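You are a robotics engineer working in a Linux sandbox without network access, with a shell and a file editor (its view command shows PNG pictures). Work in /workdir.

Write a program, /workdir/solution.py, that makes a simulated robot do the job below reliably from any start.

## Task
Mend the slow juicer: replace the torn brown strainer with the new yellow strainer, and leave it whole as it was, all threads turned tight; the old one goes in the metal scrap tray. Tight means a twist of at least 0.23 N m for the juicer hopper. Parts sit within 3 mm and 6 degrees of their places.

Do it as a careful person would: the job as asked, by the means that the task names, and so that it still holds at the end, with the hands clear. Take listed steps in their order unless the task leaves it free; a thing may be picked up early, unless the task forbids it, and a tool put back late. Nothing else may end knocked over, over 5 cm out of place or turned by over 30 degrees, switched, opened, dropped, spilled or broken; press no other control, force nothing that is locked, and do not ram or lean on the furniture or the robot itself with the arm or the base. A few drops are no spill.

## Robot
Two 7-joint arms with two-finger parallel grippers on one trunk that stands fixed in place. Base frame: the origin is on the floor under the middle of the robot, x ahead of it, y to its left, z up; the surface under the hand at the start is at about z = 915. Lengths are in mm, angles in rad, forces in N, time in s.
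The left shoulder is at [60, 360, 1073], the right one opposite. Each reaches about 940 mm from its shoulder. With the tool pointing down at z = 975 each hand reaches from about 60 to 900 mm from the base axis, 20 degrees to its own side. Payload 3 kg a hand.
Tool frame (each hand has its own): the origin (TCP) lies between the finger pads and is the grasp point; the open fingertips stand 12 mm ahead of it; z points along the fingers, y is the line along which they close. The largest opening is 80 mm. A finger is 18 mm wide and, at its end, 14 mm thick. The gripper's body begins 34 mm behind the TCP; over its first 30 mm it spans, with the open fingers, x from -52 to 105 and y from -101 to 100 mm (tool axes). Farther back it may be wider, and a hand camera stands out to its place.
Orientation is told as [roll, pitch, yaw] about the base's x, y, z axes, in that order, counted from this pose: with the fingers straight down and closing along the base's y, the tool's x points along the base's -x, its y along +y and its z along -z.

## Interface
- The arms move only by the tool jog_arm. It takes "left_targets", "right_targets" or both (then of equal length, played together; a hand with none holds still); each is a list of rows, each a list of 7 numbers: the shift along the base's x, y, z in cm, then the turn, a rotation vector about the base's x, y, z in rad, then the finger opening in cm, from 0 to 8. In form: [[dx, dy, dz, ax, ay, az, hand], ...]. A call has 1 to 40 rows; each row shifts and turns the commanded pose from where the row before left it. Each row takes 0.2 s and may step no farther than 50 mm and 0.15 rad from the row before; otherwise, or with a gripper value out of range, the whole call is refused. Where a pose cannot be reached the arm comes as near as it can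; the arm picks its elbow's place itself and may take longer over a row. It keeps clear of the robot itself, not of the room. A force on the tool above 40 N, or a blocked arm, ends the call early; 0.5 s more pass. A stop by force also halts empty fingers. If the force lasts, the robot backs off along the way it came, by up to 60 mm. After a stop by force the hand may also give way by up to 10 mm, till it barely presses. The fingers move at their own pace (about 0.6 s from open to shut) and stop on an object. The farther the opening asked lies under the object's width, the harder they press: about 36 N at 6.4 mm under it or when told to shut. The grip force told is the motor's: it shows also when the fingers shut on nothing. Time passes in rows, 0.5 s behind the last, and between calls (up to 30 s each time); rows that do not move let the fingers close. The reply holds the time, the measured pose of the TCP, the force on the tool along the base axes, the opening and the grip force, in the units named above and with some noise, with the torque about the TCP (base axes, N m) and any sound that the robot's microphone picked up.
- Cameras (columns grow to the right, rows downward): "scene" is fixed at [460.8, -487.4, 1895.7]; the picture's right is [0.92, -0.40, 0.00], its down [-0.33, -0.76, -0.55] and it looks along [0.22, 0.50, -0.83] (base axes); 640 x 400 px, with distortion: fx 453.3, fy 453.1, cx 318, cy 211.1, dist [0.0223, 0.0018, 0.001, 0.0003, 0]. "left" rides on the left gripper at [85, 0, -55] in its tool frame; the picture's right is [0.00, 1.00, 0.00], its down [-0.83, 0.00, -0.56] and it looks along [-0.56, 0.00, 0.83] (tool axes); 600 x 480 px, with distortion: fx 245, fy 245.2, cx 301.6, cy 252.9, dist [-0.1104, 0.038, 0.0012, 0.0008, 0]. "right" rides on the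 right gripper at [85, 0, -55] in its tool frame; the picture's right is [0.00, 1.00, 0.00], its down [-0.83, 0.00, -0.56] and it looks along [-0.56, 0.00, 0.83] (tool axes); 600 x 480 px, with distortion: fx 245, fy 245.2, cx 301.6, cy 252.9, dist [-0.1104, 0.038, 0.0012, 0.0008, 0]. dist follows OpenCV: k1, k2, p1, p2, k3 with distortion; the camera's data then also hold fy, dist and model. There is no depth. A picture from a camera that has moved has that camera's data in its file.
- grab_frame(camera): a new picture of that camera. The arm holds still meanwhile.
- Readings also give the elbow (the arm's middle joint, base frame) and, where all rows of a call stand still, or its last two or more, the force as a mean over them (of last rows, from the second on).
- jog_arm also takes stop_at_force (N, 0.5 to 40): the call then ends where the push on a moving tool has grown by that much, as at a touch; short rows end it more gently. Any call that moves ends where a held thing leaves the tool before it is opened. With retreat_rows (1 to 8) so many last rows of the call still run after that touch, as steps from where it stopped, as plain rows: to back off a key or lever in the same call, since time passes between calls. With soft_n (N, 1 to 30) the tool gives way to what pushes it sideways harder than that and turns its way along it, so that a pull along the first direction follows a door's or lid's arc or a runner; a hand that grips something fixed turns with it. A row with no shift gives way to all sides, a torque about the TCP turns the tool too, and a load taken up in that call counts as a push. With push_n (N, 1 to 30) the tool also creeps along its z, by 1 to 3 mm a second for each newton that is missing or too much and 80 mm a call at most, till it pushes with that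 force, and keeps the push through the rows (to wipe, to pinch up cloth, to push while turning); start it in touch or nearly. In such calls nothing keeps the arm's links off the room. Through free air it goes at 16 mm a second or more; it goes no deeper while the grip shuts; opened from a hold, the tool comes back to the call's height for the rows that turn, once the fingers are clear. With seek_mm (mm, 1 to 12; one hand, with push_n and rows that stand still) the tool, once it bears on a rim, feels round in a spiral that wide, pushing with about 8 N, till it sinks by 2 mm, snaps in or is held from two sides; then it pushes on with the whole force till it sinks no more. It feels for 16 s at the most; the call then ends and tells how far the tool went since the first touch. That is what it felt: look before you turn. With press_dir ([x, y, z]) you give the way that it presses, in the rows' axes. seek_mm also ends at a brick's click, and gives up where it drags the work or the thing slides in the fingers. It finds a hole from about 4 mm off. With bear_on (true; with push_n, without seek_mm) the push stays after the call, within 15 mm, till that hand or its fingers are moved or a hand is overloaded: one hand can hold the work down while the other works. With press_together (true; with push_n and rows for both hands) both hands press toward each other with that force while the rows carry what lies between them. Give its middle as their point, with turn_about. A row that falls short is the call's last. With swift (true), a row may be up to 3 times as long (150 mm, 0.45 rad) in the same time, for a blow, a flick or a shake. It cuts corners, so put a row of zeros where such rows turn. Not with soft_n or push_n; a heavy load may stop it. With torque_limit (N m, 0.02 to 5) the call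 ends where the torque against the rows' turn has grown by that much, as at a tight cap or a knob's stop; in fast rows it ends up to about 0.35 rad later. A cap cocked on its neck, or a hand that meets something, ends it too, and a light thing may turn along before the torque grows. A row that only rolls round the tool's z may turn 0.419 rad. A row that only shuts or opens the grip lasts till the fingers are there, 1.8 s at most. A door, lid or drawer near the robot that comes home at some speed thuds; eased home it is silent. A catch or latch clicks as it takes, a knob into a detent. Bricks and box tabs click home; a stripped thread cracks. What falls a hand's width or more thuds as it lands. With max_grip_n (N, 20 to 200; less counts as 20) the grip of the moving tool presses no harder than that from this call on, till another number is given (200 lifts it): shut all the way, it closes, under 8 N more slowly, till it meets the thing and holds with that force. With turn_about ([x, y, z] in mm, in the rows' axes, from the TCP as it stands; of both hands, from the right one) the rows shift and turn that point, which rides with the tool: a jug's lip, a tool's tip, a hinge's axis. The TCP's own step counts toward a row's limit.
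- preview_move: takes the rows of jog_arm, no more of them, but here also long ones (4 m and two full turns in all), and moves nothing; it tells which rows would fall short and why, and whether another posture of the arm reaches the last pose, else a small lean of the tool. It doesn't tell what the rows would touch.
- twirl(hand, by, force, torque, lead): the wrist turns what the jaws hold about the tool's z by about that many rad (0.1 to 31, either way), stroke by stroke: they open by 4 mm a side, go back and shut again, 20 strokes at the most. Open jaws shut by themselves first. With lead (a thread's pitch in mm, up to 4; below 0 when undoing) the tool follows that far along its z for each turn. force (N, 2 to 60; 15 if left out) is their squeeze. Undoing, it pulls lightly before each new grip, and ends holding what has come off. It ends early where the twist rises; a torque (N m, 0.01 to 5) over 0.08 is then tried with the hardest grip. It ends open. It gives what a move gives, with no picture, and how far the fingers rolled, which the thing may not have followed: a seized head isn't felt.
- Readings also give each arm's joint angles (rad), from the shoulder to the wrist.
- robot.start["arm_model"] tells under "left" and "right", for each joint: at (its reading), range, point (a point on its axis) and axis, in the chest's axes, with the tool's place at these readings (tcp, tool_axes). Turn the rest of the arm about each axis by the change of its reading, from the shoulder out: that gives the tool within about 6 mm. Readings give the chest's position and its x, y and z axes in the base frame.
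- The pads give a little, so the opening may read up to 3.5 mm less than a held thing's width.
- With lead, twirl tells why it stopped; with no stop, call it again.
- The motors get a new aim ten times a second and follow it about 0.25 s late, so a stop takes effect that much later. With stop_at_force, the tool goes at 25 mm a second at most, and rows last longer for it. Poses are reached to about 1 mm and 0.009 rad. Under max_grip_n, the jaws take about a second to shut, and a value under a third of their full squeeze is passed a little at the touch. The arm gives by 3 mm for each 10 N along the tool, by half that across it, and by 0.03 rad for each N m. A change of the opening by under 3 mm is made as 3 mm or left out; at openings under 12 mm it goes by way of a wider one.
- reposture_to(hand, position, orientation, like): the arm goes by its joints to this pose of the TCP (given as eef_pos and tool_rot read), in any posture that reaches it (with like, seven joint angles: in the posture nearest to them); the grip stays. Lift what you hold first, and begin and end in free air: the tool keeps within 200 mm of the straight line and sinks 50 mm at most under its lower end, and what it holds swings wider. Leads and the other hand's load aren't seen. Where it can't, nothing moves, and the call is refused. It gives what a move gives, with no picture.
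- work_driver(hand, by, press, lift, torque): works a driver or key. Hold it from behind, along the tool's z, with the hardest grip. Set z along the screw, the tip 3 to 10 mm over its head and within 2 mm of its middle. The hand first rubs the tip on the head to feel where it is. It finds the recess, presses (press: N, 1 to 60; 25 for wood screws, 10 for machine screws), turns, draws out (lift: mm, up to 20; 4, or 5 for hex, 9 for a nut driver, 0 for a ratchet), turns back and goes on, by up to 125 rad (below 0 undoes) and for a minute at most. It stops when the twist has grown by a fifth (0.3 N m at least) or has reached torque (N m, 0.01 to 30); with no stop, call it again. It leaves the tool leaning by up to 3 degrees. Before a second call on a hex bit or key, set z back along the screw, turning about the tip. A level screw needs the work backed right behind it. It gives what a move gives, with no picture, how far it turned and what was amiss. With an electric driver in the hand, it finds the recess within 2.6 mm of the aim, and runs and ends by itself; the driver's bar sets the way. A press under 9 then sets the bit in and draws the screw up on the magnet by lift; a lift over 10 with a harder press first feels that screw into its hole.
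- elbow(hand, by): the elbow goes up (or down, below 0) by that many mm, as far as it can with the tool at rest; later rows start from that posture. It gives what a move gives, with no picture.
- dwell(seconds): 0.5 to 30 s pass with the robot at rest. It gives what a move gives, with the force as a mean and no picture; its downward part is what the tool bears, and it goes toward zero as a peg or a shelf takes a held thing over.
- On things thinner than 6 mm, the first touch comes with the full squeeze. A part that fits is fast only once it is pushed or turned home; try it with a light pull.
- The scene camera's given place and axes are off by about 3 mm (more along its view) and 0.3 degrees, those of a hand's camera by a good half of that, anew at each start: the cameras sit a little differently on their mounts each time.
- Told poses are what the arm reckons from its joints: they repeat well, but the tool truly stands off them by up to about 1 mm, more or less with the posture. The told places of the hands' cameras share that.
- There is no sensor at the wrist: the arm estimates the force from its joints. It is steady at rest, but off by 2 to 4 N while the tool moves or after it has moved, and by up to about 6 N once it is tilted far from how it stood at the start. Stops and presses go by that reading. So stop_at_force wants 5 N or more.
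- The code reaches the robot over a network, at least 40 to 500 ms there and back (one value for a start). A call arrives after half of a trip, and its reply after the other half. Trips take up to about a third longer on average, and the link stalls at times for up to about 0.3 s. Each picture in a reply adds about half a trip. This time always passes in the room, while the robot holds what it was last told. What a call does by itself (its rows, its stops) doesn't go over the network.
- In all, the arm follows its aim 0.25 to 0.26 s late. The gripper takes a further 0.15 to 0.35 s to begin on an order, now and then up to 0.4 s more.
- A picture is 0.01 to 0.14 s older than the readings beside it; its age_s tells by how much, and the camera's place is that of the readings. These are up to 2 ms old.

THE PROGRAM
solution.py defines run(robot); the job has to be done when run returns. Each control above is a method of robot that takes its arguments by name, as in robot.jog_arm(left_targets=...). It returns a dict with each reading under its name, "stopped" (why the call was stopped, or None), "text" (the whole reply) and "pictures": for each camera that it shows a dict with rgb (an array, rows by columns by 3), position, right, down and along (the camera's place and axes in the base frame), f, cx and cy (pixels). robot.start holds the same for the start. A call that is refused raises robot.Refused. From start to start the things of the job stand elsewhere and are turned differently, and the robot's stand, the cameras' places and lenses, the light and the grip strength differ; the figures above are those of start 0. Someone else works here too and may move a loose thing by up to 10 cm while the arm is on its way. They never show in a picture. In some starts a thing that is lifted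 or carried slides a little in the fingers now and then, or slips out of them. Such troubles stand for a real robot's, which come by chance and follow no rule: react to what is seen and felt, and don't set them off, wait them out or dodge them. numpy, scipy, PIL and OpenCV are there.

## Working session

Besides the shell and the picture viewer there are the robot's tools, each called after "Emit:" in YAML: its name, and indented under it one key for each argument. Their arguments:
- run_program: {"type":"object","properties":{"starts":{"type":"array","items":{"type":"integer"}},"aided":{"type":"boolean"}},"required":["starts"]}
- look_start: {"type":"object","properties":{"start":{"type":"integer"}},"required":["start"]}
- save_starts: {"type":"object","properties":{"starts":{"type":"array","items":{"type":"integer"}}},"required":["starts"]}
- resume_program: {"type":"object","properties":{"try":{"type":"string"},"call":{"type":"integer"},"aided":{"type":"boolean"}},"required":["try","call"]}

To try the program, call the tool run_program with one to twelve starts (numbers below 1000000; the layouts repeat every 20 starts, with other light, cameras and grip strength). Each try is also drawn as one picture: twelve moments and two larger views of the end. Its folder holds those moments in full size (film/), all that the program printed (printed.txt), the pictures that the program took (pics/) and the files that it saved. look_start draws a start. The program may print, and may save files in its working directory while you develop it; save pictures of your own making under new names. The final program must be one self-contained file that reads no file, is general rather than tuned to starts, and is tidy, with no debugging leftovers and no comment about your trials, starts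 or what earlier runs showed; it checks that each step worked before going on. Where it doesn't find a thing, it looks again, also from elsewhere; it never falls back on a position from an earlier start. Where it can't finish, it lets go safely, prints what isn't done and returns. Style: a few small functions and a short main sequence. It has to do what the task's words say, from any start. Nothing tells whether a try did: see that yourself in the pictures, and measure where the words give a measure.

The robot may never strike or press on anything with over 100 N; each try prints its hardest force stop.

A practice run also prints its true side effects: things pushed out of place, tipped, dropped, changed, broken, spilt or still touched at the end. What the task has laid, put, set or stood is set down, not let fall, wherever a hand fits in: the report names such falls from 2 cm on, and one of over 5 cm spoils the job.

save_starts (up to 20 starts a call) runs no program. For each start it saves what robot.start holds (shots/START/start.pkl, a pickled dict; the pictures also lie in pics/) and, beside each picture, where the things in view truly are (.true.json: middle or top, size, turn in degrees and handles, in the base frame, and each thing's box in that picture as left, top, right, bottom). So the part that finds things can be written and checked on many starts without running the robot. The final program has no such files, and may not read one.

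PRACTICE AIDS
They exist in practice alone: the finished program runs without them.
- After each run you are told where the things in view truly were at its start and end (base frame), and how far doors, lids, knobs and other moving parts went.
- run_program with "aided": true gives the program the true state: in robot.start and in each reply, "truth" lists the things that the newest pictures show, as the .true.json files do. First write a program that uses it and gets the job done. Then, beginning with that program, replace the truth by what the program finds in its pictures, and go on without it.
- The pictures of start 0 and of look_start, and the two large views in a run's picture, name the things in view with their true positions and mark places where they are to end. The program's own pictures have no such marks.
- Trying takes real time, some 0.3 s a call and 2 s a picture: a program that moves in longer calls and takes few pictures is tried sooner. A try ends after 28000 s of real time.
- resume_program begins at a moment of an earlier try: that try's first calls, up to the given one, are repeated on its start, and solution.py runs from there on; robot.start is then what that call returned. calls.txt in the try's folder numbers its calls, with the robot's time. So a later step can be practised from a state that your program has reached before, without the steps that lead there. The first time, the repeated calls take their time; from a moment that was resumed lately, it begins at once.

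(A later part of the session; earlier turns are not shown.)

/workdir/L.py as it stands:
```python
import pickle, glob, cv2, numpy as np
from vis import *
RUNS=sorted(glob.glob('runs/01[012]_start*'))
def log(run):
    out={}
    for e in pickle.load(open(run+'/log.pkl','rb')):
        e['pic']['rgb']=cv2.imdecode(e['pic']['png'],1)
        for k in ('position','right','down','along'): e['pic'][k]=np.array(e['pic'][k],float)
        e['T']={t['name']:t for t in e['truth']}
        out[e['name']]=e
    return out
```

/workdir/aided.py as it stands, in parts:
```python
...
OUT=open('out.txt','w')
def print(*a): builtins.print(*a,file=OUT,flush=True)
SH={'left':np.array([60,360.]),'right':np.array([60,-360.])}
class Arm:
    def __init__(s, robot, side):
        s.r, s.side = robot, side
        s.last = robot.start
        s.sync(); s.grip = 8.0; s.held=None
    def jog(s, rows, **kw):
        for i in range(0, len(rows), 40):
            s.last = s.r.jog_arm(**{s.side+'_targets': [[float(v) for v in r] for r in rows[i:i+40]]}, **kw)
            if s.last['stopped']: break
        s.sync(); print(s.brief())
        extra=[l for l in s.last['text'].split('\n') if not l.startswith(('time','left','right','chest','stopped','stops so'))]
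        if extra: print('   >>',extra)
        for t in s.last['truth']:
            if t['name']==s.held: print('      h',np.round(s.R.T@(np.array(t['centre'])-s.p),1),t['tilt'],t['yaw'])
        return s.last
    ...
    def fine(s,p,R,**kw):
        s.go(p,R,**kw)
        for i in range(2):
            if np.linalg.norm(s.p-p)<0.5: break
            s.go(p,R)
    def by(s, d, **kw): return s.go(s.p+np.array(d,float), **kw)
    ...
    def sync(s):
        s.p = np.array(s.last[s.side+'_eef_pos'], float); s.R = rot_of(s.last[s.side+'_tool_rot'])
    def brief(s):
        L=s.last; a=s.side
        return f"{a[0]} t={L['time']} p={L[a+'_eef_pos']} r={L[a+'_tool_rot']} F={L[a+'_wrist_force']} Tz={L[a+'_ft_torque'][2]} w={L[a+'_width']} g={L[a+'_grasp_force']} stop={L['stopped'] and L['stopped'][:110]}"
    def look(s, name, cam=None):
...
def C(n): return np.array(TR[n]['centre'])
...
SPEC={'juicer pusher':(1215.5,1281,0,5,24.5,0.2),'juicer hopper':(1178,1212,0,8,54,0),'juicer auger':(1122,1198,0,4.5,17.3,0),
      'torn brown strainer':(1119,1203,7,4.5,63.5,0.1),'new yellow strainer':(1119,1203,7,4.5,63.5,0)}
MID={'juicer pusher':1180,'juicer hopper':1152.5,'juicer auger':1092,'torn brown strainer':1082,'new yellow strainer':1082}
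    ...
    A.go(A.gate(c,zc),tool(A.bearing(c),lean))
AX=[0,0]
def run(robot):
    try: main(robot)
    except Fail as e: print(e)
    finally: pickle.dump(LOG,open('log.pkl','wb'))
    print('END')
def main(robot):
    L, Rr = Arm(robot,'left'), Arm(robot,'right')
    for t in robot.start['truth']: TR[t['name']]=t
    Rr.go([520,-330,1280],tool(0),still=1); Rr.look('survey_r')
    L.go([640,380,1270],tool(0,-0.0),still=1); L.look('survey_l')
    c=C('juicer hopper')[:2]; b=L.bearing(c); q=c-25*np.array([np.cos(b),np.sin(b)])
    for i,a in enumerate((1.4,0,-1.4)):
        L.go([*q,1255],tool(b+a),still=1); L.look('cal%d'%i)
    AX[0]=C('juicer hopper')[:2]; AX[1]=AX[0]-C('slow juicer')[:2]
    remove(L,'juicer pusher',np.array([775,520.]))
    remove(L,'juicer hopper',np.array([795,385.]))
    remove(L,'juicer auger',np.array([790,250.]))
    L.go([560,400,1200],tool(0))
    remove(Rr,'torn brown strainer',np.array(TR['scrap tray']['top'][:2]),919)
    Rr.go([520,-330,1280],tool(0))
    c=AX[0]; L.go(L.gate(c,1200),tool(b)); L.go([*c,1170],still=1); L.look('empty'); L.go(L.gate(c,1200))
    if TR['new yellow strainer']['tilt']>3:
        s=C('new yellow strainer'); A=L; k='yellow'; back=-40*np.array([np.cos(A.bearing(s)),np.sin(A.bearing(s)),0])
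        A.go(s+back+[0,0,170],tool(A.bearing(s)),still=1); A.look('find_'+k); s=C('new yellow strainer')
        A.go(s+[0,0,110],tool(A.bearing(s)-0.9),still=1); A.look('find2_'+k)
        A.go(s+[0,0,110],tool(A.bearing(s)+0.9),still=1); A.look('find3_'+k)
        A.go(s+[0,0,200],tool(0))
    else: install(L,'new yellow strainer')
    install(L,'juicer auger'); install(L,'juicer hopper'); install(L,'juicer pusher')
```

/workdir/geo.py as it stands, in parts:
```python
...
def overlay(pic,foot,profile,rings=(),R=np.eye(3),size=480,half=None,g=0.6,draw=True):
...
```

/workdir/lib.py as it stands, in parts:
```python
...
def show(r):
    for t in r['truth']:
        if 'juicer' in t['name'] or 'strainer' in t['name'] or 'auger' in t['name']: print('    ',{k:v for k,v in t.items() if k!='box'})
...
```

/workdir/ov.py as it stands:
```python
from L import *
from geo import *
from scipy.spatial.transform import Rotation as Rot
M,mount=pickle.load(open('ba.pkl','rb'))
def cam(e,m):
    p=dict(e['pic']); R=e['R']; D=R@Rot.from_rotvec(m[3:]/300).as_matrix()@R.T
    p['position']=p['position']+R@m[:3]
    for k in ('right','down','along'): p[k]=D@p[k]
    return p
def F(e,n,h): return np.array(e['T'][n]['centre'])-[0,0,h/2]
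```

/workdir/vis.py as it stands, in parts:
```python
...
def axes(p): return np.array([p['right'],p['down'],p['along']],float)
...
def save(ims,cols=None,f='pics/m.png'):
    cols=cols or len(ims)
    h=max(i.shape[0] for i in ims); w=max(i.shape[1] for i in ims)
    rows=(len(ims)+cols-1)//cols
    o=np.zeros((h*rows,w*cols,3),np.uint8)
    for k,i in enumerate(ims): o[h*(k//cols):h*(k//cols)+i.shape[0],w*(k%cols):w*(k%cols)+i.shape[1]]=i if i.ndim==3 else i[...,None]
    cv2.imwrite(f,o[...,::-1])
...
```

View /workdir/pics/m.png

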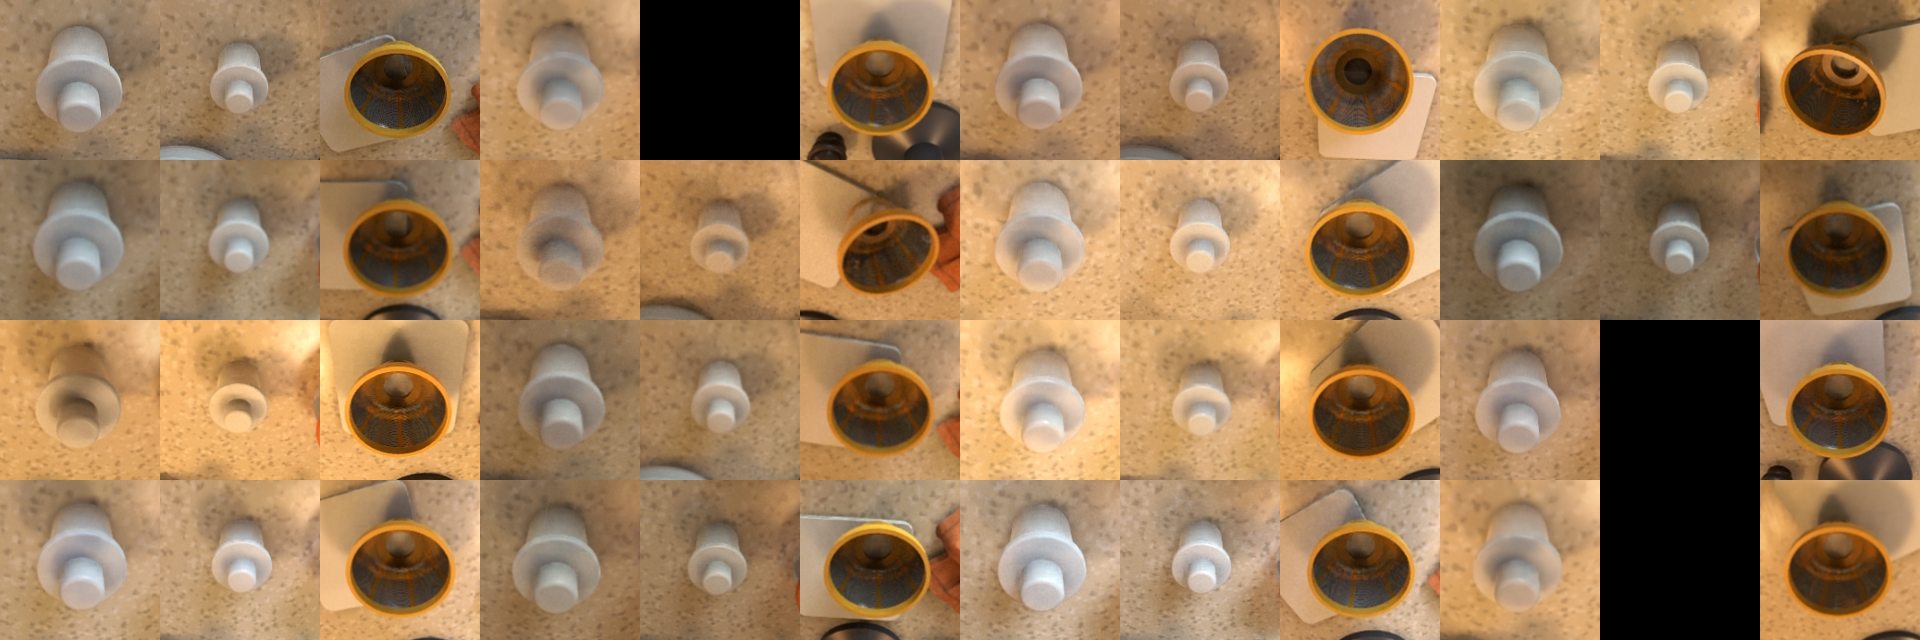

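```bash
cd /workdir && cat > core.py <<'E'
from collections import namedtuple
import cv2
import numpy as np
from scipy.optimize import least_squares
from scipy.spatial.transform import Rotation

UP = np.array([0.0, 0.0, 1.0])
Shape = namedtuple("Shape", "profile rings")
PUSHER = Shape([(22.7, 2), (22.7, 54.5), (28.4, 54.6), (28.0, 59.5), (13, 60), (13, 78), (11.8, 79.6)], [])
HOPPER = Shape([(73.5, 0), (73.5, 13.5), (27, 32), (27, 85)], [(24.5, 85)])
AUGER = Shape([(20, 0), (25.5, 38), (9, 53), (8.8, 71)], [])
STRAINER = Shape([(30, 0), (30, 8), (47, 61.9), (50, 62), (50, 72)], [(46, 72)])


def unit(v):
    return v / np.linalg.norm(v, axis=-1, keepdims=True)


def turn(vector):
    return Rotation.from_rotvec(vector).as_matrix()


def upright_to(axis):
    """The least turn that takes the vertical to this axis."""
    side = np.cross(UP, axis)
    return turn(side / np.sinc(np.arccos(np.clip(axis[2], -1, 1)) / np.pi))


def sample(image, uv):
    uv = uv.astype(np.float32)
    return cv2.remap(image, uv[..., 0], uv[..., 1], cv2.INTER_LINEAR)


class View:
    def __init__(self, picture, opening, shift=0.0):
        self.picture, self.opening = picture, opening
        self.eye = np.array(picture["position"], float) + shift
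        self.axes = np.array([picture[k] for k in ("right", "down", "along")], float)
        lab = cv2.cvtColor(picture["rgb"].astype(np.float32) / 255, cv2.COLOR_RGB2Lab)
        self.lab = cv2.GaussianBlur(lab, (0, 0), 0.7)
        soft = cv2.GaussianBlur(lab, (0, 0), 1.2) * np.float32([1, CH, CH])
        gy, gx = np.gradient(soft, axis=(0, 1))
        grain = np.dstack([(gx * gx - gy * gy).sum(2), 2 * (gx * gy).sum(2)]) / ((gx * gx + gy * gy).sum(2)[..., None] + EPS)
        v, u = np.indices(lab.shape[:2])
        self.grain = cv2.GaussianBlur(grain * self.shows(np.dstack([u, v]))[..., None], (0, 0), 1.2).astype(np.float32)

    def project(self, points):
        p = self.picture
        q = (points - self.eye) @ self.axes.T
        x, y = (np.clip(q[..., k] / np.maximum(q[..., 2], 1), -3, 3) for k in (0, 1))
        k1, k2, p1, p2, k3 = p["dist"]
        r2 = x * x + y * y
        gain = 1 + r2 * (k1 + r2 * (k2 + r2 * k3))
        u = x * gain + 2 * p1 * x * y + p2 * (r2 + 2 * x * x)
        v = y * gain + 2 * p2 * x * y + p1 * (r2 + 2 * y * y)
        return np.stack([p["f"] * u + p["cx"], p["fy"] * v + p["cy"]], -1)

    def shows(self, uv):
        u, v = uv[..., 0], uv[..., 1]
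        between_fingers = (abs(u - self.picture["cx"]) < 1.1 * self.opening) & (v < 420)
        return (u > 4) & (u < self.lab.shape[1] - 4) & (v > 4) & ((v < 314) | between_fingers)

    def outline(self, shape, foot, axis):
        """Visible edge points (shape frame) and their normals in the picture."""
        frame = upright_to(axis)
        points, tangents = edges_of(shape, (self.eye - foot) @ frame)
        uv = self.project(foot + points @ frame.T)
        along = unit(self.project(foot + (points + 0.1 * tangents) @ frame.T) - uv + 1e-9)
        return points, uv, along[:, ::-1] * [1, -1]

    def nearest_edges(self, uv, normals, span):
        steps = np.arange(-span - 1, span + 1.1, 0.5)
        lines = uv[:, None] + steps[:, None] * normals[:, None]
        side = 1.5 * normals[:, None, ::-1] * [1, -1]
        colour = sum(sample(self.lab, lines + k * side) for k in (-1, 0, 1)) / 3 * np.float32([1, CH, CH])
        slope = np.linalg.norm(colour[:, 2:] - colour[:, :-2], axis=2)
        before, here, after, steps = slope[:, :-2], slope[:, 1:-1], slope[:, 2:], steps[2:-2]
        peaks = here * ((here >= before) & (here >= after))
        best = np.arange(len(uv)), np.argmax(peaks * np.exp(-(steps / span) ** 2), 1)
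        shift = 0.25 * (before - after)[best] / np.minimum((before - 2 * here + after)[best], -1e-6)
        return uv + (steps[best[1]] + shift)[:, None] * normals, peaks[best]
CH=1.5; EPS=1.0

def edges_of(shape, eye, gap=4.0):
    profile = np.array(shape.profile, float)
    bearing, away = np.arctan2(eye[1], eye[0]), np.hypot(eye[0], eye[1]) + 1e-6
    rows = []
    for r, z in shape.profile + shape.rings:
        rows += [(r, a, z, 1, 0, 0) for a in np.linspace(0, 2 * np.pi, int(10 + 5 * r / gap), endpoint=False)]
    for (r0, z0), (r1, z1) in zip(profile, profile[1:]):
        flare = (r1 - r0) / max(z1 - z0, 1e-3)
        cos = (r0 - flare * (z0 - eye[2])) / away
        if abs(cos) < 1:
            rows += [(r0 + flare * (z - z0), bearing + side * np.arccos(cos), z, 0, flare, 1)
                     for z in np.arange(z0 + gap / 2, z1, gap * 0.75) for side in (-1, 1)]
    r, a, z, around, out, up = np.array(rows).T
    points = np.c_[r * np.cos(a), r * np.sin(a), z]
    tangents = np.c_[out * np.cos(a) - around * np.sin(a), out * np.sin(a) + around * np.cos(a), up]
    levels = np.r_[np.arange(profile[0, 1], profile[-1, 1], 2.0), profile[:, 1]]
    radii = np.interp(levels, profile[:, 1], profile[:, 0])
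    part = (levels - z[:, None]) / (eye[2] - z[:, None])
    passing = points[:, None, :2] + part[..., None] * (eye[:2] - points[:, None, :2])
    hidden = ((part > 1e-3) & (np.linalg.norm(passing, axis=2) < radii - 0.3)).any(1)
    return points[~hidden], tangents[~hidden]


def match(view, shape, foot, axis, shifts):
    _, uv, n = view.outline(shape, foot, axis)
    points = _
    uv = view.project(foot + points @ upright_to(axis).T + shifts[:, None])
    return (sample(view.grain, uv) * np.c_[n[:, 0] ** 2 - n[:, 1] ** 2, 2 * n[:, 0] * n[:, 1]]).sum(2).mean(1)


def grid(half, step):
    g = np.arange(-half + step / 2, half, step)
    return np.array([(x, y, 0) for x in g for y in g])


def search(views, shape, centre, half, axes=(UP,)):
    found = []
    shifts = grid(30, 3)
    for tile in centre + grid(half, 60):
        for axis in axes:
            score = sum(match(v, shape, tile, axis, shifts) for v in views) / len(views)
            found.append((score.max(), tile + shifts[score.argmax()], axis))
    return sorted(found, key=lambda f: -f[0])


def refine(views, shape, foot, axis, slack, spans=(6, 4, 3, 2)):
    """slack: how far (mm, mm, rad) the foot may lie off sideways, in height and in tilt."""
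    start = upright_to(axis)
    scale = np.array([slack[0], slack[0], slack[1], slack[2], slack[2]])
    def pose(x):
        x = x * scale
        return foot + x[:3], turn(start @ [x[3], x[4], 0]) @ axis
    def misses(x):
        f, a = pose(x); frame = upright_to(a)
        return np.concatenate([((v.project(f + p @ frame.T) - q) * n).sum(1) for v, p, q, n in pairs])
    x = np.zeros(5)
    for span in spans:
        pairs, total = [], 0
        for v in views:
            p, uv, n = v.outline(shape, *pose(x))
            ok = v.shows(uv); total += ok.sum()
            if ok.sum() < 10: continue
            q, g = v.nearest_edges(uv[ok], n[ok], span)
            s = g > 1.2
            pairs.append((v, p[ok][s], q[s], n[ok][s]))
        if not pairs: return foot, axis, 0
        for _ in range(4):
            r = misses(x)
            J = np.stack([(misses(x + 1e-3 * e) - r) / 1e-3 for e in np.eye(5)], 1)
            w = 0.1 / (1 + (r / (span / 3)) ** 2) ** 2
            x = x - np.linalg.solve(J.T @ (J * w[:, None]) + np.eye(5), J.T @ (w * r) + x)
    f, a = pose(x)
    return f, a, np.mean([match(v, shape, f, a, np.zeros((1, 3)))[0] for v in views])
E
cat > t1.py <<'E'
from ov import *
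import core,sys,time
from core import *
CASES=[(PUSHER,'juicer pusher',80,['parked_pusher','find_pusher','near_pusher']),(AUGER,'juicer auger',72,['parked_auger','find_auger','near_auger']),
(HOPPER,'juicer hopper',85,['find_hopper','near_hopper','above_hopper','cal1']),(STRAINER,'new yellow strainer',72,['find_yellow','near_yellow','done_yellow','done_auger']),(STRAINER,'torn brown strainer',72,['above_brown','above_auger','parked_brown'])]
G={r:log(r) for r in RUNS}
for sh,n,h,ks in CASES:
  for k in ks:
    out=[];t0=time.time()
    for r,g in G.items():
        if k not in g: continue
        e=g[k]; t=e['T'][n]
        if t['tilt']>1: continue
        v=View(cam(e,mount[r]) if 'brown' not in k else e['pic'],e['width']); f=F(e,n,h)
        c=search([v],sh,f+[11,-17,0],120)
        tr=max([s for s,p,a in c if np.linalg.norm(p-f)<8],default=0); fa=max(s for s,p,a in c if np.linalg.norm(p-f)>15)
        p,a,q=refine([v],sh,c[0][1],UP,(20,0.3,0.002))
        out.append([tr,fa,q,*(e['R'].T@(p-f))[:2]])
    o=np.array(out); print(k,len(o),'true min %.2f med %.2f false max %.2f margin min %.2f | q min %.2f | err mean'%(o[:,0].min(),np.median(o[:,0]),o[:,1].max(),(o[:,0]-o[:,1]).min(),o[:,2].min()),o[:,3:].mean(0).round(2),'max',abs(o[:,3:]).max(0).round(2),'%.2fs'%((time.time()-t0)/len(o)))
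E
python3 t1.py
```

```text
parked_pusher 16 true min 0.48 med 0.61 false max 0.17 margin min 0.34 | q min 0.50 | err mean [ 0.23 -0.11] max [2.21 1.07] 0.13s
find_pusher 13 true min 0.50 med 0.64 false max 0.29 margin min 0.21 | q min 0.53 | err mean [-0.01  0.  ] max [0.72 0.97] 0.13s
near_pusher 13 true min 0.51 med 0.58 false max 0.16 margin min 0.34 | q min 0.56 | err mean [0.13 0.01] max [2.01 1.05] 0.13s
parked_auger 16 true min 0.44 med 0.50 false max 0.29 margin min 0.21 | q min 0.43 | err mean [ 1.17 -0.45] max [4.33 1.43] 0.10s
find_auger 15 true min 0.49 med 0.53 false max 0.42 margin min 0.10 | q min 0.49 | err mean [0.45 0.19] max [0.96 1.64] 0.10s
near_auger 15 true min 0.38 med 0.51 false max 0.31 margin min 0.19 | q min 0.38 | err mean [ 1.63 -0.03] max [3.85 1.03] 0.10s
find_hopper 14 true min 0.73 med 0.79 false max 0.23 margin min 0.57 | q min 0.74 | err mean [-0.13 -0.1 ] max [0.64 0.43] 0.17s
near_hopper 14 true min 0.64 med 0.71 false max 0.17 margin min 0.50 | q min 0.71 | err mean [-0.09  0.03] max [0.43 0.41] 0.17s
above_hopper 16 true min 0.74 med 0.78 false max 0.18 margin min 0.59 | q min 0.78 | err mean [-0.09  0.13] max [0.94 0.76] 0.17s
cal1 16 true min 0.56 med 0.61 false max 0.25 margin min 0.31 | q min 0.60 | err mean [-0.1   0.05] max [0.86 0.97] 0.17s
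find_yellow 13 true min 0.93 med 0.95 false max 0.42 margin min 0.52 | q min 0.94 | err mean [ 0.09 -0.21] max [0.61 1.06] 0.15s
near_yellow 13 true min 0.83 med 0.85 false max 0.29 margin min 0.56 | q min 0.88 | err mean [ 0.06 -0.18] max [0.52 0.83] 0.15s
done_yellow 12 true min 0.82 med 0.88 false max 0.37 margin min 0.49 | q min 0.89 | err mean [ 0.   -0.01] max [0.81 0.39] 0.15s
done_auger 11 true min 0.86 med 0.91 false max 0.38 margin min 0.49 | q min 0.86 | err mean [-0.03  0.03] max [0.55 0.4 ] 0.15s
above_brown 16 true min 0.55 med 0.71 false max 0.37 margin min 0.21 | q min 0.56 | err mean [ 0.36 -0.41] max [2.49 4.9 ] 0.16s
above_auger 16 true min 0.72 med 0.77 false max 0.39 margin min 0.35 | q min 0.78 | err mean [-0.02  0.14] max [0.55 1.25] 0.15s
parked_brown 16 true min 0.60 med 0.74 false max 0.32 margin min 0.35 | q min 0.59 | err mean [ 0.49 -0.38] max [4.96 4.08] 0.15s
```

```bash
cd /workdir && cat > t2.py <<'E'
from ov import *
import core,sys,time
from core import *
G={r:log(r) for r in RUNS}
def test(sh,n,h,ks,show=None,spans=(4,3,2),tag=''):
  for k in ks:
    out=[]
    for r,g in G.items():
        if k not in g: continue
        e=g[k]; t=e['T'][n]
        if t['tilt']>1: continue
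        if 'v' not in e: e['v']=View(cam(e,mount[r]),e['width'])
        v=e['v']; f=F(e,n,h)
        c=search([v],sh,f+[1,-1.7,0],30)
        p,a,q=refine([v],sh,c[0][1],UP,(20,0.3,0.002),spans)
        er=e['R'].T@(p-f); out.append([q,*er[:2]])
        if show is not None and np.hypot(*er[:2])>1.5:
            im=overlay(v.picture,p,sh.profile,sh.rings,size=360,half=75,g=0.8); cv2.putText(im,r[-7:]+k+str(er[:2].round(1)),(3,14),0,0.45,(0,255,0)); show.append(im)
    o=np.array(out); print(tag,k,len(o),'q min %.2f med %.2f | err mean'%(o[:,0].min(),np.median(o[:,0])),o[:,1:].mean(0).round(2),'sd',o[:,1:].std(0).round(2),'max',abs(o[:,1:]).max(0).round(2))
if __name__=='__main__':
    S=[]
    test(PUSHER,'juicer pusher',80,['parked_pusher','near_pusher'],S)
    for pr in ([(8.9,53),(8.9,70),(8,71.7)],[(8.9,53),(8.6,71.3)],[(19.5,42),(8.9,53),(8.6,71.3)],[(20,0),(20,41),(8.9,53),(8.6,71.3)]):
        test(Shape(pr,[]),'juicer auger',72,['parked_auger','find_auger','near_auger','done_auger'],S if len(pr)==2 else None,tag=str(len(pr)))
    save(S[:10],5)
E
python3 t2.py
```

```text
 parked_pusher 16 q min 0.50 med 0.63 | err mean [-0.11 -0.11] sd [0.36 0.49] max [0.83 1.08]
 near_pusher 13 q min 0.56 med 0.64 | err mean [-0.11  0.02] sd [0.31 0.46] max [0.97 1.05]
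3 parked_auger 16 q min 0.30 med 0.39 | err mean [ 9.94 -0.43] sd [9.84 7.21] max [23.59 12.39]
3 find_auger 15 q min 0.32 med 0.37 | err mean [9.28 1.35] sd [11.02  7.14] max [25.22 14.29]
3 near_auger 15 q min 0.19 med 0.42 | err mean [3.34 0.75] sd [7.59 6.99] max [24.44 24.61]
3 done_auger 14 q min 0.35 med 0.51 | err mean [-0.01  0.7 ] sd [0.44 0.52] max [0.89 1.59]
2 parked_auger 16 q min 0.34 med 0.42 | err mean [16.99  5.42] sd [8.17 9.13] max [23.96 13.35]
2 find_auger 15 q min 0.29 med 0.38 | err mean [18.85 -1.97] sd [ 7.06 11.67] max [26.12 14.81]
2 near_auger 15 q min 0.15 med 0.38 | err mean [7.84 2.54] sd [13.18  9.29] max [24.32 28.29]
2 done_auger 14 q min 0.26 med 0.46 | err mean [ 6.04 -7.74] sd [ 8.27 15.29] max [23.15 32.21]
3 parked_auger 16 q min 0.27 med 0.44 | err mean [2.01 1.14] sd [4.85 2.87] max [20.76 12.09]
3 find_auger 15 q min 0.32 med 0.36 | err mean [4.87 3.26] sd [8.74 5.26] max [24.64 14.34]
3 near_auger 15 q min 0.28 med 0.45 | err mean [1.61 0.95] sd [2.5  2.41] max [10.77  9.8 ]
3 done_auger 14 q min 0.39 med 0.48 | err mean [0.16 0.5 ] sd [0.73 0.42] max [1.07 1.63]
4 parked_auger 16 q min 0.34 med 0.45 | err mean [0.57 0.35] sd [0.41 0.56] max [1.36 1.81]
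4 find_auger 15 q min 0.34 med 0.42 | err mean [0.39 0.35] sd [0.86 0.62] max [3.08 1.32]
4 near_auger 15 q min 0.30 med 0.46 | err mean [0.94 0.69] sd [1.57 1.56] max [6.56 6.18]
4 done_auger 14 q min 0.37 med 0.43 | err mean [0.56 0.61] sd [0.41 0.38] max [1.05 1.57]
```

View /workdir/pics/m.png

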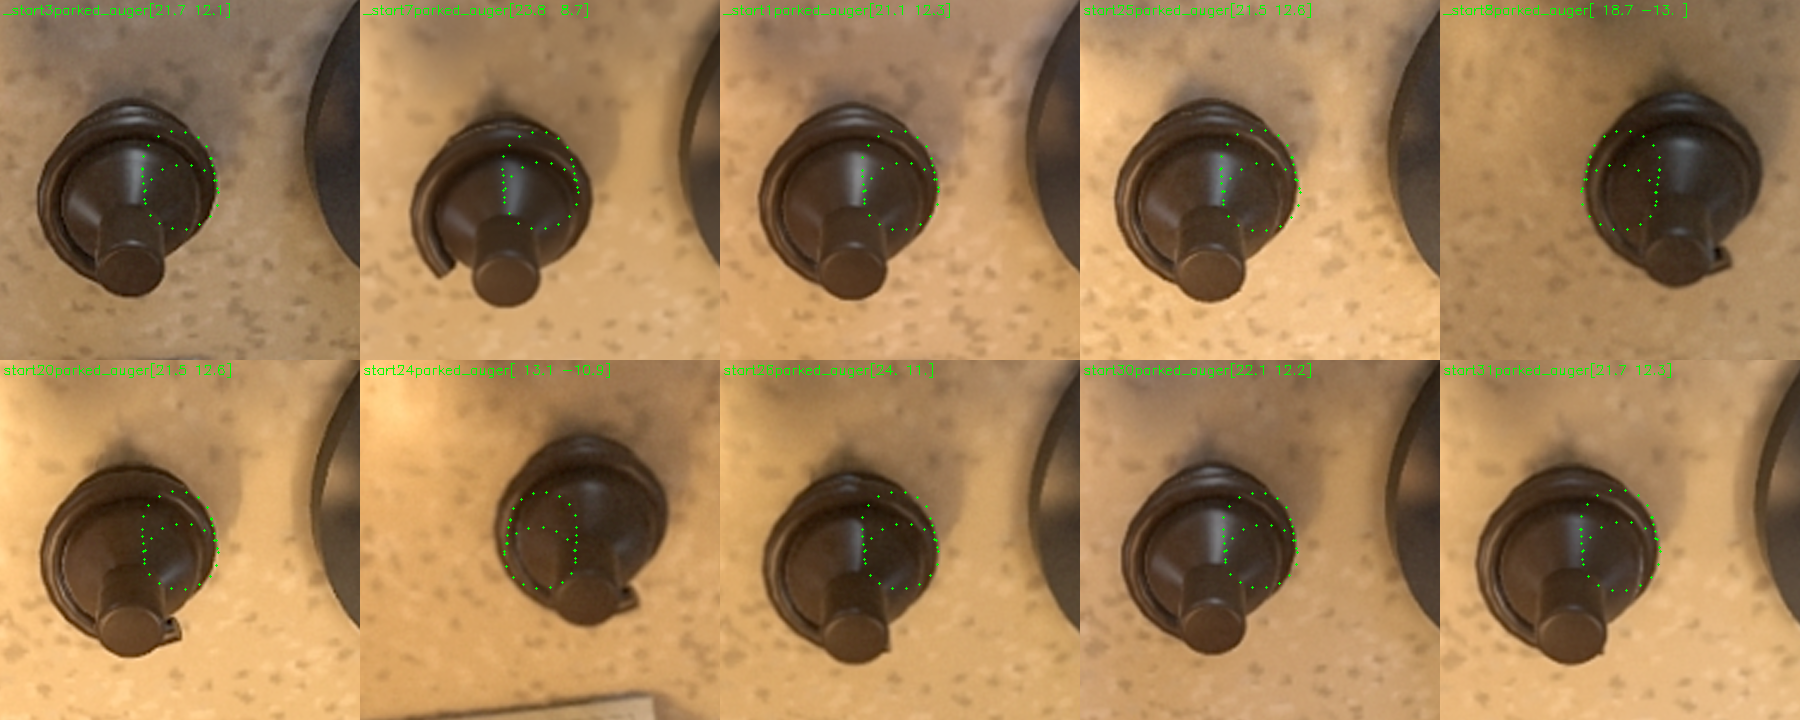

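```bash
cd /workdir && python3 - <<'E'
import re
L=open('runs/012_start26/calls.txt').read().split('\n')
print(L[0][:200]); 
from L import *
g=log('runs/012_start26'); names=list(g)
gr=[l for l in L if 'grab_frame' in l]
print(len(gr),len(names))
for n,l in zip(names,gr):
    if n.startswith(('inover','seat','empty','grasp_h')): print(n,l[:100])
E
grep -n -A40 'seat_hopper' runs/012_start26/out.txt | grep -E '^[0-9]+-(l|   base)' | cut -c1-150 | head -14
for s in 20 24 31 34 35; do echo; grep -A32 'seat_hopper' runs/012_start$s/out.txt | grep -oE 'Tz=[-0-9.]+|base yaw.*' | tr '\n' ' '; done; echo;  grep -B3 -A8 'grasp_hopper' runs/012_start26/out.txt | cut -c1-150
```

```text
1 2.5 s jog_arm
70 70
grasp_hopper 43 59.2 s grab_frame
empty 109 148.6 s grab_frame
inover_yellow 131 179.6 s grab_frame
seat_yellow 137 186.7 s grab_frame
inover_auger 158 210.3 s grab_frame
seat_auger 164 216.9 s grab_frame
inover_hopper 185 240.9 s grab_frame
seat_hopper 187 244.6 s grab_frame
inover_pusher 216 283.6 s grab_frame
seat_pusher 218 289.5 s grab_frame
234-l t=248.6 p=[570.0, 70.3, 1178.1] r=[0.005, 0.0, -1.007] F=[1.3, 0.4, 4.1] Tz=0.2 w=54.0 g=30.6 stop=None
236-l t=250.1 p=[570.0, 70.3, 1178.0] r=[0.005, 0.0, -1.084] F=[0.0, -0.1, 3.9] Tz=0.07 w=54.0 g=31.3 stop=None
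238-   base yaw [-86.0]
239-l t=251.6 p=[570.0, 70.3, 1177.9] r=[0.005, 0.0, -1.159] F=[-0.4, -0.8, 1.7] Tz=0.28 w=54.0 g=30.8 stop=None
241-   base yaw [-86.0]
242-l t=253.2 p=[570.0, 70.3, 1177.8] r=[0.005, -0.002, -1.243] F=[-0.7, -1.6, 1.5] Tz=0.27 w=54.0 g=31.4 stop=None
244-   base yaw [-86.0]
245-l t=254.7 p=[570.0, 70.8, 1177.9] r=[0.0, -0.002, -1.316] F=[-1.3, 0.9, 2.2] Tz=0.44 w=54.0 g=31.2 stop=None
247-   base yaw [-86.0]
248-l t=256.2 p=[569.9, 70.2, 1177.8] r=[0.0, -0.002, -1.396] F=[0.1, -1.8, 0.7] Tz=0.55 w=54.0 g=30.7 stop=None
250-   base yaw [-90.0]
251-l t=257.7 p=[570.2, 70.1, 1176.8] r=[0.0, -0.002, -1.414] F=[0.2, 0.0, 1.2] Tz=-0.03 w=79.9 g=0.0 stop=None
253-l t=259.0 p=[570.2, 70.5, 1230.2] r=[0.0, -0.002, -1.414] F=[-0.2, -0.8, 0.0] Tz=0.02 w=79.9 g=0.1 stop=None
256-l t=261.4 p=[635.4, 247.1, 1212.8] r=[0.0, -0.002, -0.509] F=[-1.1, -1.4, -0.1] Tz=-0.17 w=79.9 g=0.1 stop=None

Tz=0.14 Tz=0.17 base yaw [-74.0] Tz=0.24 base yaw [-74.0] Tz=0.2 base yaw [-74.0] Tz=0.45 base yaw [-75.0] Tz=0.32 base yaw [-80.0] Tz=0.04 Tz=-0.07 Tz=0.02 Tz=-0.05 Tz=-0.07 Tz=0.03 Tz=-0.04 Tz=-0.04 Tz=-0.12 
Tz=0.09 Tz=0.08 base yaw [-70.0] Tz=0.09 base yaw [-70.0] Tz=0.22 base yaw [-70.0] Tz=0.48 base yaw [-71.0] Tz=0.55 base yaw [-75.0] Tz=-0.02 Tz=-0.01 Tz=0.04 Tz=0.03 Tz=-0.01 Tz=-0.02 Tz=0.03 Tz=0.03 Tz=-0.26 
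Tz=0.19 Tz=0.29 base yaw [-89.0] Tz=0.19 base yaw [-89.0] Tz=0.31 base yaw [-89.0] Tz=0.58 base yaw [-90.0] Tz=0.63 base yaw [-95.0] Tz=-0.06 Tz=-0.06 Tz=-0.07 Tz=-0.12 Tz=-0.07 Tz=0.01 Tz=0.08 Tz=0.04 Tz=0.18 Tz=0.18 Tz=0.02 
Tz=0.13 Tz=0.29 base yaw [-82.0] Tz=0.31 base yaw [-82.0] Tz=0.31 base yaw [-82.0] Tz=0.46 base yaw [-83.0] Tz=0.68 base yaw [-86.0] Tz=-0.02 Tz=-0.08 Tz=-0.28 Tz=-0.08 Tz=-0.21 Tz=-0.17 Tz=-0.33 Tz=-0.31 Tz=-0.23 
Tz=-0.06 Tz=0.15 base yaw [-68.0] Tz=0.03 base yaw [-68.0] Tz=0.21 base yaw [-68.0] Tz=0.6 base yaw [-70.0] Tz=0.2 base yaw [-74.0] Tz=-0.09 Tz=0.0 Tz=0.04 Tz=-0.07 Tz=-0.17 Tz=-0.06 Tz=-0.05 Tz=-0.1 Tz=-0.11 Tz=-0.11 Tz=-0.09 
l t=54.6 p=[570.3, 69.6, 1214.7] r=[-0.003, -0.011, -1.81] F=[-1.0, -0.2, 0.5] Tz=-0.02 w=79.7 g=0.1 stop=None
l t=57.0 p=[570.2, 70.5, 1177.9] r=[-0.003, -0.011, -1.81] F=[0.2, -0.2, 1.3] Tz=-0.07 w=79.7 g=0.0 stop=None
l t=59.0 p=[570.2, 69.9, 1177.9] r=[-0.003, -0.01, -1.817] F=[0.0, 0.1, 0.7] Tz=-0.09 w=54.0 g=30.9 stop=None
   HELD grasp_hopper juicer hopper [ 0.3 -0.1 25.9] 0 -86.0
l t=63.6 p=[570.4, 69.9, 1180.0] r=[-0.002, -0.012, -0.018] F=[-0.4, 0.9, 3.4] Tz=-0.14 w=54.0 g=30.9 stop=None
      h [ 0.7  0.1 26. ] 0 17.0
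l t=64.9 p=[570.2, 70.0, 1191.2] r=[-0.004, -0.01, -0.021] F=[0.1, 0.7, -1.6] Tz=-0.21 w=54.0 g=31.4 stop=None
      h [ 0.5  0.1 25.2] 0 17.0
   HELD lift1_hopper juicer hopper [ 0.5  0.1 25.2] 0 17.0
l t=66.4 p=[570.2, 70.0, 1212.8] r=[-0.004, -0.012, -0.021] F=[0.8, 0.5, -0.5] Tz=-0.25 w=54.0 g=31.6 stop=None
      h [ 0.5  0.1 25.8] 0 17.0
   HELD lift2_hopper juicer hopper [ 0.5  0.1 25.8] 0 17.0
--
l t=227.4 p=[794.8, 384.6, 1008.3] r=[0.002, -0.002, 0.04] F=[-0.1, 0.8, -1.1] Tz=-0.02 w=79.9 g=0.0 stop=None
l t=229.3 p=[795.0, 384.6, 982.6] r=[0.002, -0.002, 0.04] F=[0.1, 0.3, -0.2] Tz=0.16 w=79.9 g=0.1 stop=None
l t=231.3 p=[795.0, 384.7, 982.7] r=[0.002, -0.002, 0.038] F=[0.4, 0.4, -0.3] Tz=0.06 w=54.0 g=30.8 stop=None
   HELD regrasp_hopper juicer hopper [ 0.   0.3 24.7] 0 20.0
l t=232.7 p=[795.0, 384.7, 1002.1] r=[0.002, -0.002, 0.04] F=[-0.4, 0.5, -1.6] Tz=-0.22 w=54.0 g=31.2 stop=None
      h [ 0.   0.2 25.1] 0 20.0
   HELD up1_hopper juicer hopper [ 0.   0.2 25.1] 0 20.0
l t=234.4 p=[794.7, 384.7, 1092.1] r=[0.002, 0.0, 0.04] F=[-0.7, -1.8, -1.6] Tz=0.12 w=54.0 g=31.2 stop=None
      h [-0.3  0.2 25.1] 0 20.0
l t=236.5 p=[635.8, 247.2, 1211.9] r=[-0.002, 0.002, 0.279] F=[1.2, 0.5, -1.6] Tz=0.07 w=54.0 g=31.4 stop=None
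      h [-0.2 -0.2 24.9] 0 34.0
   HELD ingate_hopper juicer hopper [-0.2 -0.2 24.9] 0 34.0
```

```bash
cd /workdir && python3 - <<'E'
src=open('aided.py').read().split('AX=[0,0]')[0]
src=src.replace("s.sync(); print(s.brief())","s.sync()").replace("            if t['name']==s.held: print('      h',np.round(s.R.T@(np.array(t['centre'])-s.p),1),t['tilt'],t['yaw'])","            TR[t['name']]=t").replace("def print(*a): builtins.print(*a,file=OUT,flush=True)","")
src+='''
def run(robot):
    A=Arm(robot,'left'); A.jog([[0,0,0,0,0,0,7 if robot.start['left_width']>60 else 0]])
    w=A.last['left_width']; n={63:'new yellow strainer',17:'juicer auger',54:'juicer hopper',24:'juicer pusher'}[min((63,17,54,24),key=lambda k:abs(k-w))]
    zg,zc,shut,opn,w,lean=SPEC[n]; A.grip=shut; A.look('x'); R=A.R
    j0=C('slow juicer'); c=np.array([570.3,69.9]); up={'new':32,'auger':40,'hopper':22,'pusher':65}[n.split()[0] if 'new' in n else n.split()[1]]
    print(n,w)
    for o,seek in [((0,0),0),((2,0),0),((0,3),0),((-4,0),0),((0,-5.5),1),((7,0),1)]:
        A.fine([*(c+o),zg+up],R); e=C(n)[:2]-c
        r=A.by([0,0,zg-6-A.p[2]],step=3,stop_at_force=7)
        print(o,'true off',e.round(1),'-> dz %.1f'%(A.p[2]-zg),'part',(C(n)-[*c,MID[n]]).round(1),TR[n]['tilt'],'hand',(A.p[:2]-c).round(1),'F',r['left_wrist_force'],'juicer',(C('slow juicer')-j0).round(1))
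        if A.p[2]-zg>5:
            r=A.jog([[0,0,0,0,0,0,A.grip]]*3,push_n=8,seek_mm=8)
            print('   seek -> dz %.1f'%(A.p[2]-zg),'part',(C(n)-[*c,MID[n]]).round(1),TR[n]['tilt'],'hand',(A.p[:2]-c).round(1),'F',r['left_wrist_force'],r['stopped'],'juicer',(C('slow juicer')-j0).round(1))
        A.by([0,0,zg+up-A.p[2]],step=10)
'''
open('solution.py','w').write(src)
E
```

```text
(no output)
```

Emit:
resume_program:
  try: "runs/012_start26"
  call: 130
  aided: true

```text
start 26: the program ran to its end; ended at 232 s after 29 calls; force stops 0; side effects: juicer strainer is still touched; picture: runs/013_start26/film.png
truly, at the start (base frame, mm): slow juicer middle [571.0, 69.0, 1017.0], turned -86.0 degrees; new yellow strainer middle [564.0, 298.0, 960.0], turned -22.0 degrees; juicer pusher middle [570.0, 70.0, 1180.0], turned -86.0 degrees; juicer hopper middle [570.0, 70.0, 1152.0], turned -86.0 degrees; torn brown strainer middle [570.0, 70.0, 1082.0], turned -86.0 degrees; scrap tray top [553.0, -182.0, 919.0], turned -113.0 degrees
truly, at the end (base frame, mm): slow juicer middle [571.0, 69.0, 1017.0], turned -86.0 degrees; new yellow strainer middle [572.0, 71.0, 1113.0], turned -45.0 degrees; juicer auger middle [791.0, 250.0, 951.0], turned -65.0 degrees; juicer pusher middle [776.0, 521.0, 955.0], turned -48.0 degrees; juicer hopper middle [795.0, 385.0, 957.0], turned 20.0 degrees; torn brown strainer middle [553.0, -182.0, 955.0], turned -105.0 degrees; scrap tray top [553.0, -182.0, 919.0], turned -113.0 degrees; metal scrap tray middle [553.0, -182.0, 929.0], turned -113.0 degrees; small white board middle [566.0, 337.0, 919.0], turned -56.0 degrees
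truly, parts that move: hand coffee mill crank turns from 0 (shut) to 360 (open) degrees: 0 at the start, 0 to 0 on the way, 0 at the end; salad spinner lid turns from 0 (shut) to 100 (open) degrees: -0 at the start, -0 to -0 on the way, -0 at the end; hand coffee mill grounds drawer slides from 0 (shut) to 75 (open) mm: 0 at the start, 0 to 0 on the way, 0 at the end; salad spinner basket turns from 0 (shut) to 90 (open) degrees: 0 at the start, 0 to 0 on the way, 0 at the end; salad spinner crank turns from 0 (shut) to 360 (open) degrees: -0 at the start, -0 to -0 on the way, -0 at the end
new yellow strainer 63.5
(0, 0) true off [-0.3  0.1] -> dz 1.3 part [-0.3  0.1  0. ] 0 hand [0.1 0.1] F [1.5, -0.7, 0.6] juicer [0. 0. 0.]
(2, 0) true off [1.7 0.1] -> dz 1.4 part [0.7 0.1 0. ] 0 hand [1.4 0. ] F [-0.8, -0.5, 1.1] juicer [0. 0. 0.]
(0, 3) true off [-0.3  3.1] -> dz 1.9 part [-0.3  1.1  0. ] 1 hand [-0.5  1.6] F [0.7, -3.0, 0.9] juicer [0. 0. 0.]
(-4, 0) true off [-4.3  0.1] -> dz 11.2 part [-4.3  0.1 10. ] 0 hand [-4.2  0.4] F [-0.4, -0.3, 1.4] juicer [0. 0. 0.]
   >> ['the left tool went since the first touch: [2.8, -0.7, -9.5]']
   seek -> dz 1.9 part [-1.3  0.1  0. ] 1 hand [-1.6 -0.4] F [0.6, 0.1, 0.3] stopped in row 3 (left hand): it sank and bears again, or is held from two sides; the commanded pose is now the measured one juicer [0. 0. 0.]
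(0, -5.5) true off [ 0.7 -5.9] -> dz 11.2 part [ 0.7 -4.9 10. ] 0 hand [ 0.7 -5.5] F [-0.3, 0.7, 1.4] juicer [0. 0. 0.]
   >> ['the left tool went since the first touch: [-0.2, 3.4, -9.3]']
   seek -> dz 2.1 part [-0.3 -0.9  1. ] 1 hand [ 0.2 -2.1] F [1.0, 0.7, 0.9] stopped in row 3 (left hand): it sank and bears again, or is held from two sides; the commanded pose is now the measured one juicer [0. 0. 0.]
(7, 0) true off [6.7 0.1] -> dz 11.4 part [ 6.7  0.1 10. ] 0 hand [ 6.6 -0.2] F [0.3, -0.6, 2.2] juicer [0. 0. 0.]
   >> ['the left tool went since the first touch: [-4.3, 1.4, -9.3]']
   seek -> dz 2.0 part [1.7 1.1 1. ] 1 hand [2.5 1.3] F [-0.2, 0.3, 0.7] stopped in row 3 (left hand): it sank and bears again, or is held from two sides; the commanded pose is now the measured one juicer [0. 0. 0.]
```

Emit:
resume_program:
  try: "runs/012_start26"
  call: 157
  aided: true

```text
start 26: the program ran to its end; ended at 264 s after 26 calls; force stops 0; side effects: juicer auger is still touched; picture: runs/014_start26/film.png
truly, at the start (base frame, mm): slow juicer middle [571.0, 69.0, 1017.0], turned -86.0 degrees; new yellow strainer middle [564.0, 298.0, 960.0], turned -22.0 degrees; juicer pusher middle [570.0, 70.0, 1180.0], turned -86.0 degrees; juicer hopper middle [570.0, 70.0, 1152.0], turned -86.0 degrees; torn brown strainer middle [570.0, 70.0, 1082.0], turned -86.0 degrees; scrap tray top [553.0, -182.0, 919.0], turned -113.0 degrees
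truly, at the end (base frame, mm): slow juicer middle [571.0, 69.0, 1017.0], turned -86.0 degrees; new yellow strainer middle [570.0, 70.0, 1082.0], turned -45.0 degrees; juicer auger middle [572.0, 70.0, 1132.0], turned -90.0 degrees; juicer pusher middle [776.0, 521.0, 955.0], turned -48.0 degrees; juicer hopper middle [795.0, 385.0, 957.0], turned 20.0 degrees; torn brown strainer middle [553.0, -182.0, 955.0], turned -105.0 degrees; scrap tray top [553.0, -182.0, 919.0], turned -113.0 degrees; metal scrap tray middle [553.0, -182.0, 929.0], turned -113.0 degrees; small white board middle [566.0, 337.0, 919.0], turned -56.0 degrees
truly, parts that move: salad spinner crank turns from 0 (shut) to 360 (open) degrees: -0 at the start, -0 to -0 on the way, -0 at the end; salad spinner lid turns from 0 (shut) to 100 (open) degrees: -0 at the start, -0 to -0 on the way, -0 at the end; salad spinner basket turns from 0 (shut) to 90 (open) degrees: 0 at the start, 0 to 0 on the way, 0 at the end
juicer auger 17.3
(0, 0) true off [-0.3 -0.9] -> dz 0.1 part [-0.3 -0.9  0. ] 0 hand [ 0.2 -0.3] F [0.0, -0.1, 1.0] juicer [0. 0. 0.]
(2, 0) true off [ 1.7 -0.9] -> dz 0.1 part [0.7 0.1 0. ] 1 hand [ 1.7 -0.4] F [-1.3, 0.8, 0.3] juicer [0. 0. 0.]
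(0, 3) true off [-1.3  4.1] -> dz 0.5 part [-0.3  1.1  1. ] 2 hand [-0.6  2. ] F [-0.7, -1.6, 1.3] juicer [0. 0. 0.]
(-4, 0) true off [-3.3 -0.9] -> dz 1.8 part [-1.3  0.1  2. ] 4 hand [-2.7  1.1] F [2.8, 1.3, -1.3] juicer [0. 0. 0.]
(0, -5.5) true off [ 0.7 -5.9] -> dz 24.3 part [ 0.7 -6.9 24. ] 3 hand [ 0.  -5.8] F [0.1, -0.3, 1.8] juicer [0. 0. 0.]
   >> ['the left tool went since the first touch: [-0.2, 4.6, -24.1]']
   seek -> dz 0.2 part [-0.3 -0.9  0. ] 1 hand [-0.3 -1.1] F [0.4, -0.9, 0.7] stopped in row 3 (left hand): it sank and bears again, or is held from two sides; the commanded pose is now the measured one juicer [0. 0. 0.]
(7, 0) true off [6.7 0.1] -> dz 24.1 part [ 6.7  0.1 24. ] 0 hand [6.8 0.1] F [0.1, -0.9, -0.4] juicer [0. 0. 0.]
   >> ['the left tool went since the first touch: [-3.9, -0.7, -23.4]']
   seek -> dz 0.6 part [ 1.7 -0.9  1. ] 3 hand [ 3.  -0.8] F [-0.6, -1.7, 1.4] stopped in row 3 (left hand): it sank and bears again, or is held from two sides; the commanded pose is now the measured one juicer [0. 0. 0.]
```

Emit:
resume_program:
  try: "runs/012_start26"
  call: 184
  aided: true

```text
start 26: the program ran to its end; ended at 324 s after 34 calls; force stops 0; side effects: juicer hopper is still touched; picture: runs/015_start26/film.png
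truly, at the start (base frame, mm): slow juicer middle [571.0, 69.0, 1017.0], turned -86.0 degrees; new yellow strainer middle [564.0, 298.0, 960.0], turned -22.0 degrees; juicer pusher middle [570.0, 70.0, 1180.0], turned -86.0 degrees; juicer hopper middle [570.0, 70.0, 1152.0], turned -86.0 degrees; torn brown strainer middle [570.0, 70.0, 1082.0], turned -86.0 degrees; scrap tray top [553.0, -182.0, 919.0], turned -113.0 degrees
truly, at the end (base frame, mm): slow juicer middle [569.0, 71.0, 1017.0], turned -83.0 degrees; new yellow strainer middle [569.0, 72.0, 1082.0], turned -42.0 degrees; juicer pusher middle [776.0, 521.0, 955.0], turned -48.0 degrees; juicer hopper middle [571.0, 73.0, 1175.0], turned 38.0 degrees; torn brown strainer middle [553.0, -182.0, 955.0], turned -105.0 degrees; scrap tray top [553.0, -182.0, 919.0], turned -113.0 degrees; metal scrap tray middle [553.0, -182.0, 929.0], turned -113.0 degrees; small white board middle [566.0, 337.0, 919.0], turned -56.0 degrees
truly, parts that move: salad spinner lid turns from 0 (shut) to 100 (open) degrees: -0 at the start, -0 to -0 on the way, -0 at the end; salad spinner basket turns from 0 (shut) to 90 (open) degrees: 0 at the start, 0 to 0 on the way, 0 at the end; salad spinner crank turns from 0 (shut) to 360 (open) degrees: -0 at the start, -0 to -0 on the way, -0 at the end
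juicer hopper 54
(0, 0) true off [0.7 0.1] -> dz -1.3 part [-0.3  0.1  2.5] 0 hand [-0.2  0.3] F [-2.0, 0.4, 1.3] juicer [0. 0. 0.]
(2, 0) true off [2.7 0.1] -> dz -0.9 part [1.7 0.1 2.5] 0 hand [1.1 0.2] F [-4.8, 1.4, 1.0] juicer [0. 0. 1.]
(0, 3) true off [-1.3  3.1] -> dz -0.3 part [-0.3  0.1  2.5] 0 hand [-0.4  0.4] F [2.4, -3.8, -0.3] juicer [0. 0. 1.]
(-4, 0) true off [-3.3  0.1] -> dz 6.8 part [-3.3  0.1  9.5] 1 hand [-3.9 -0.7] F [0.1, -0.5, 0.2] juicer [0. 0. 0.]
   >> ['the left tool went since the first touch: [-5.2, -0.7, -0.4]']
   seek -> dz 0.8 part [-7.3  0.1  3.5] 2 hand [-9.1 -0.7] F [5.4, 3.0, 4.5] None juicer [-3.  0.  2.]
SHORT [ 561.2   69.2 1200. ] [ 558.3   68.  1196.2]
(0, -5.5) true off [ 3.7 -4.9] -> dz 7.5 part [ 1.7 -4.9  9.5] 0 hand [ 0.5 -5.1] F [0.8, 0.3, 1.7] juicer [-2.  2.  0.]
   >> ['the left tool went since the first touch: [-3.4, 7.0, -8.4]']
   seek -> dz -0.8 part [-1.3  2.1  1.5] 0 hand [-3.   1.8] F [-0.2, -0.4, 2.4] stopped in row 3 (left hand): it sank and bears again, or is held from two sides; the commanded pose is now the measured one juicer [-2.  2.  0.]
(7, 0) true off [8.7 1.1] -> dz 7.3 part [7.7 1.1 9.5] 0 hand [6.4 0.4] F [-1.0, 1.0, 0.3] juicer [-2.  2.  0.]
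   >> ['the left tool went since the first touch: [-7.7, 1.4, -9.5]']
   seek -> dz -2.2 part [-1.3  2.1  1.5] 0 hand [-1.3  2.1] F [-3.3, -2.1, 6.0] None juicer [-2.  2.  1.]
SHORT [ 569.   72. 1200.] [ 571.1   73.1 1196.4]
```

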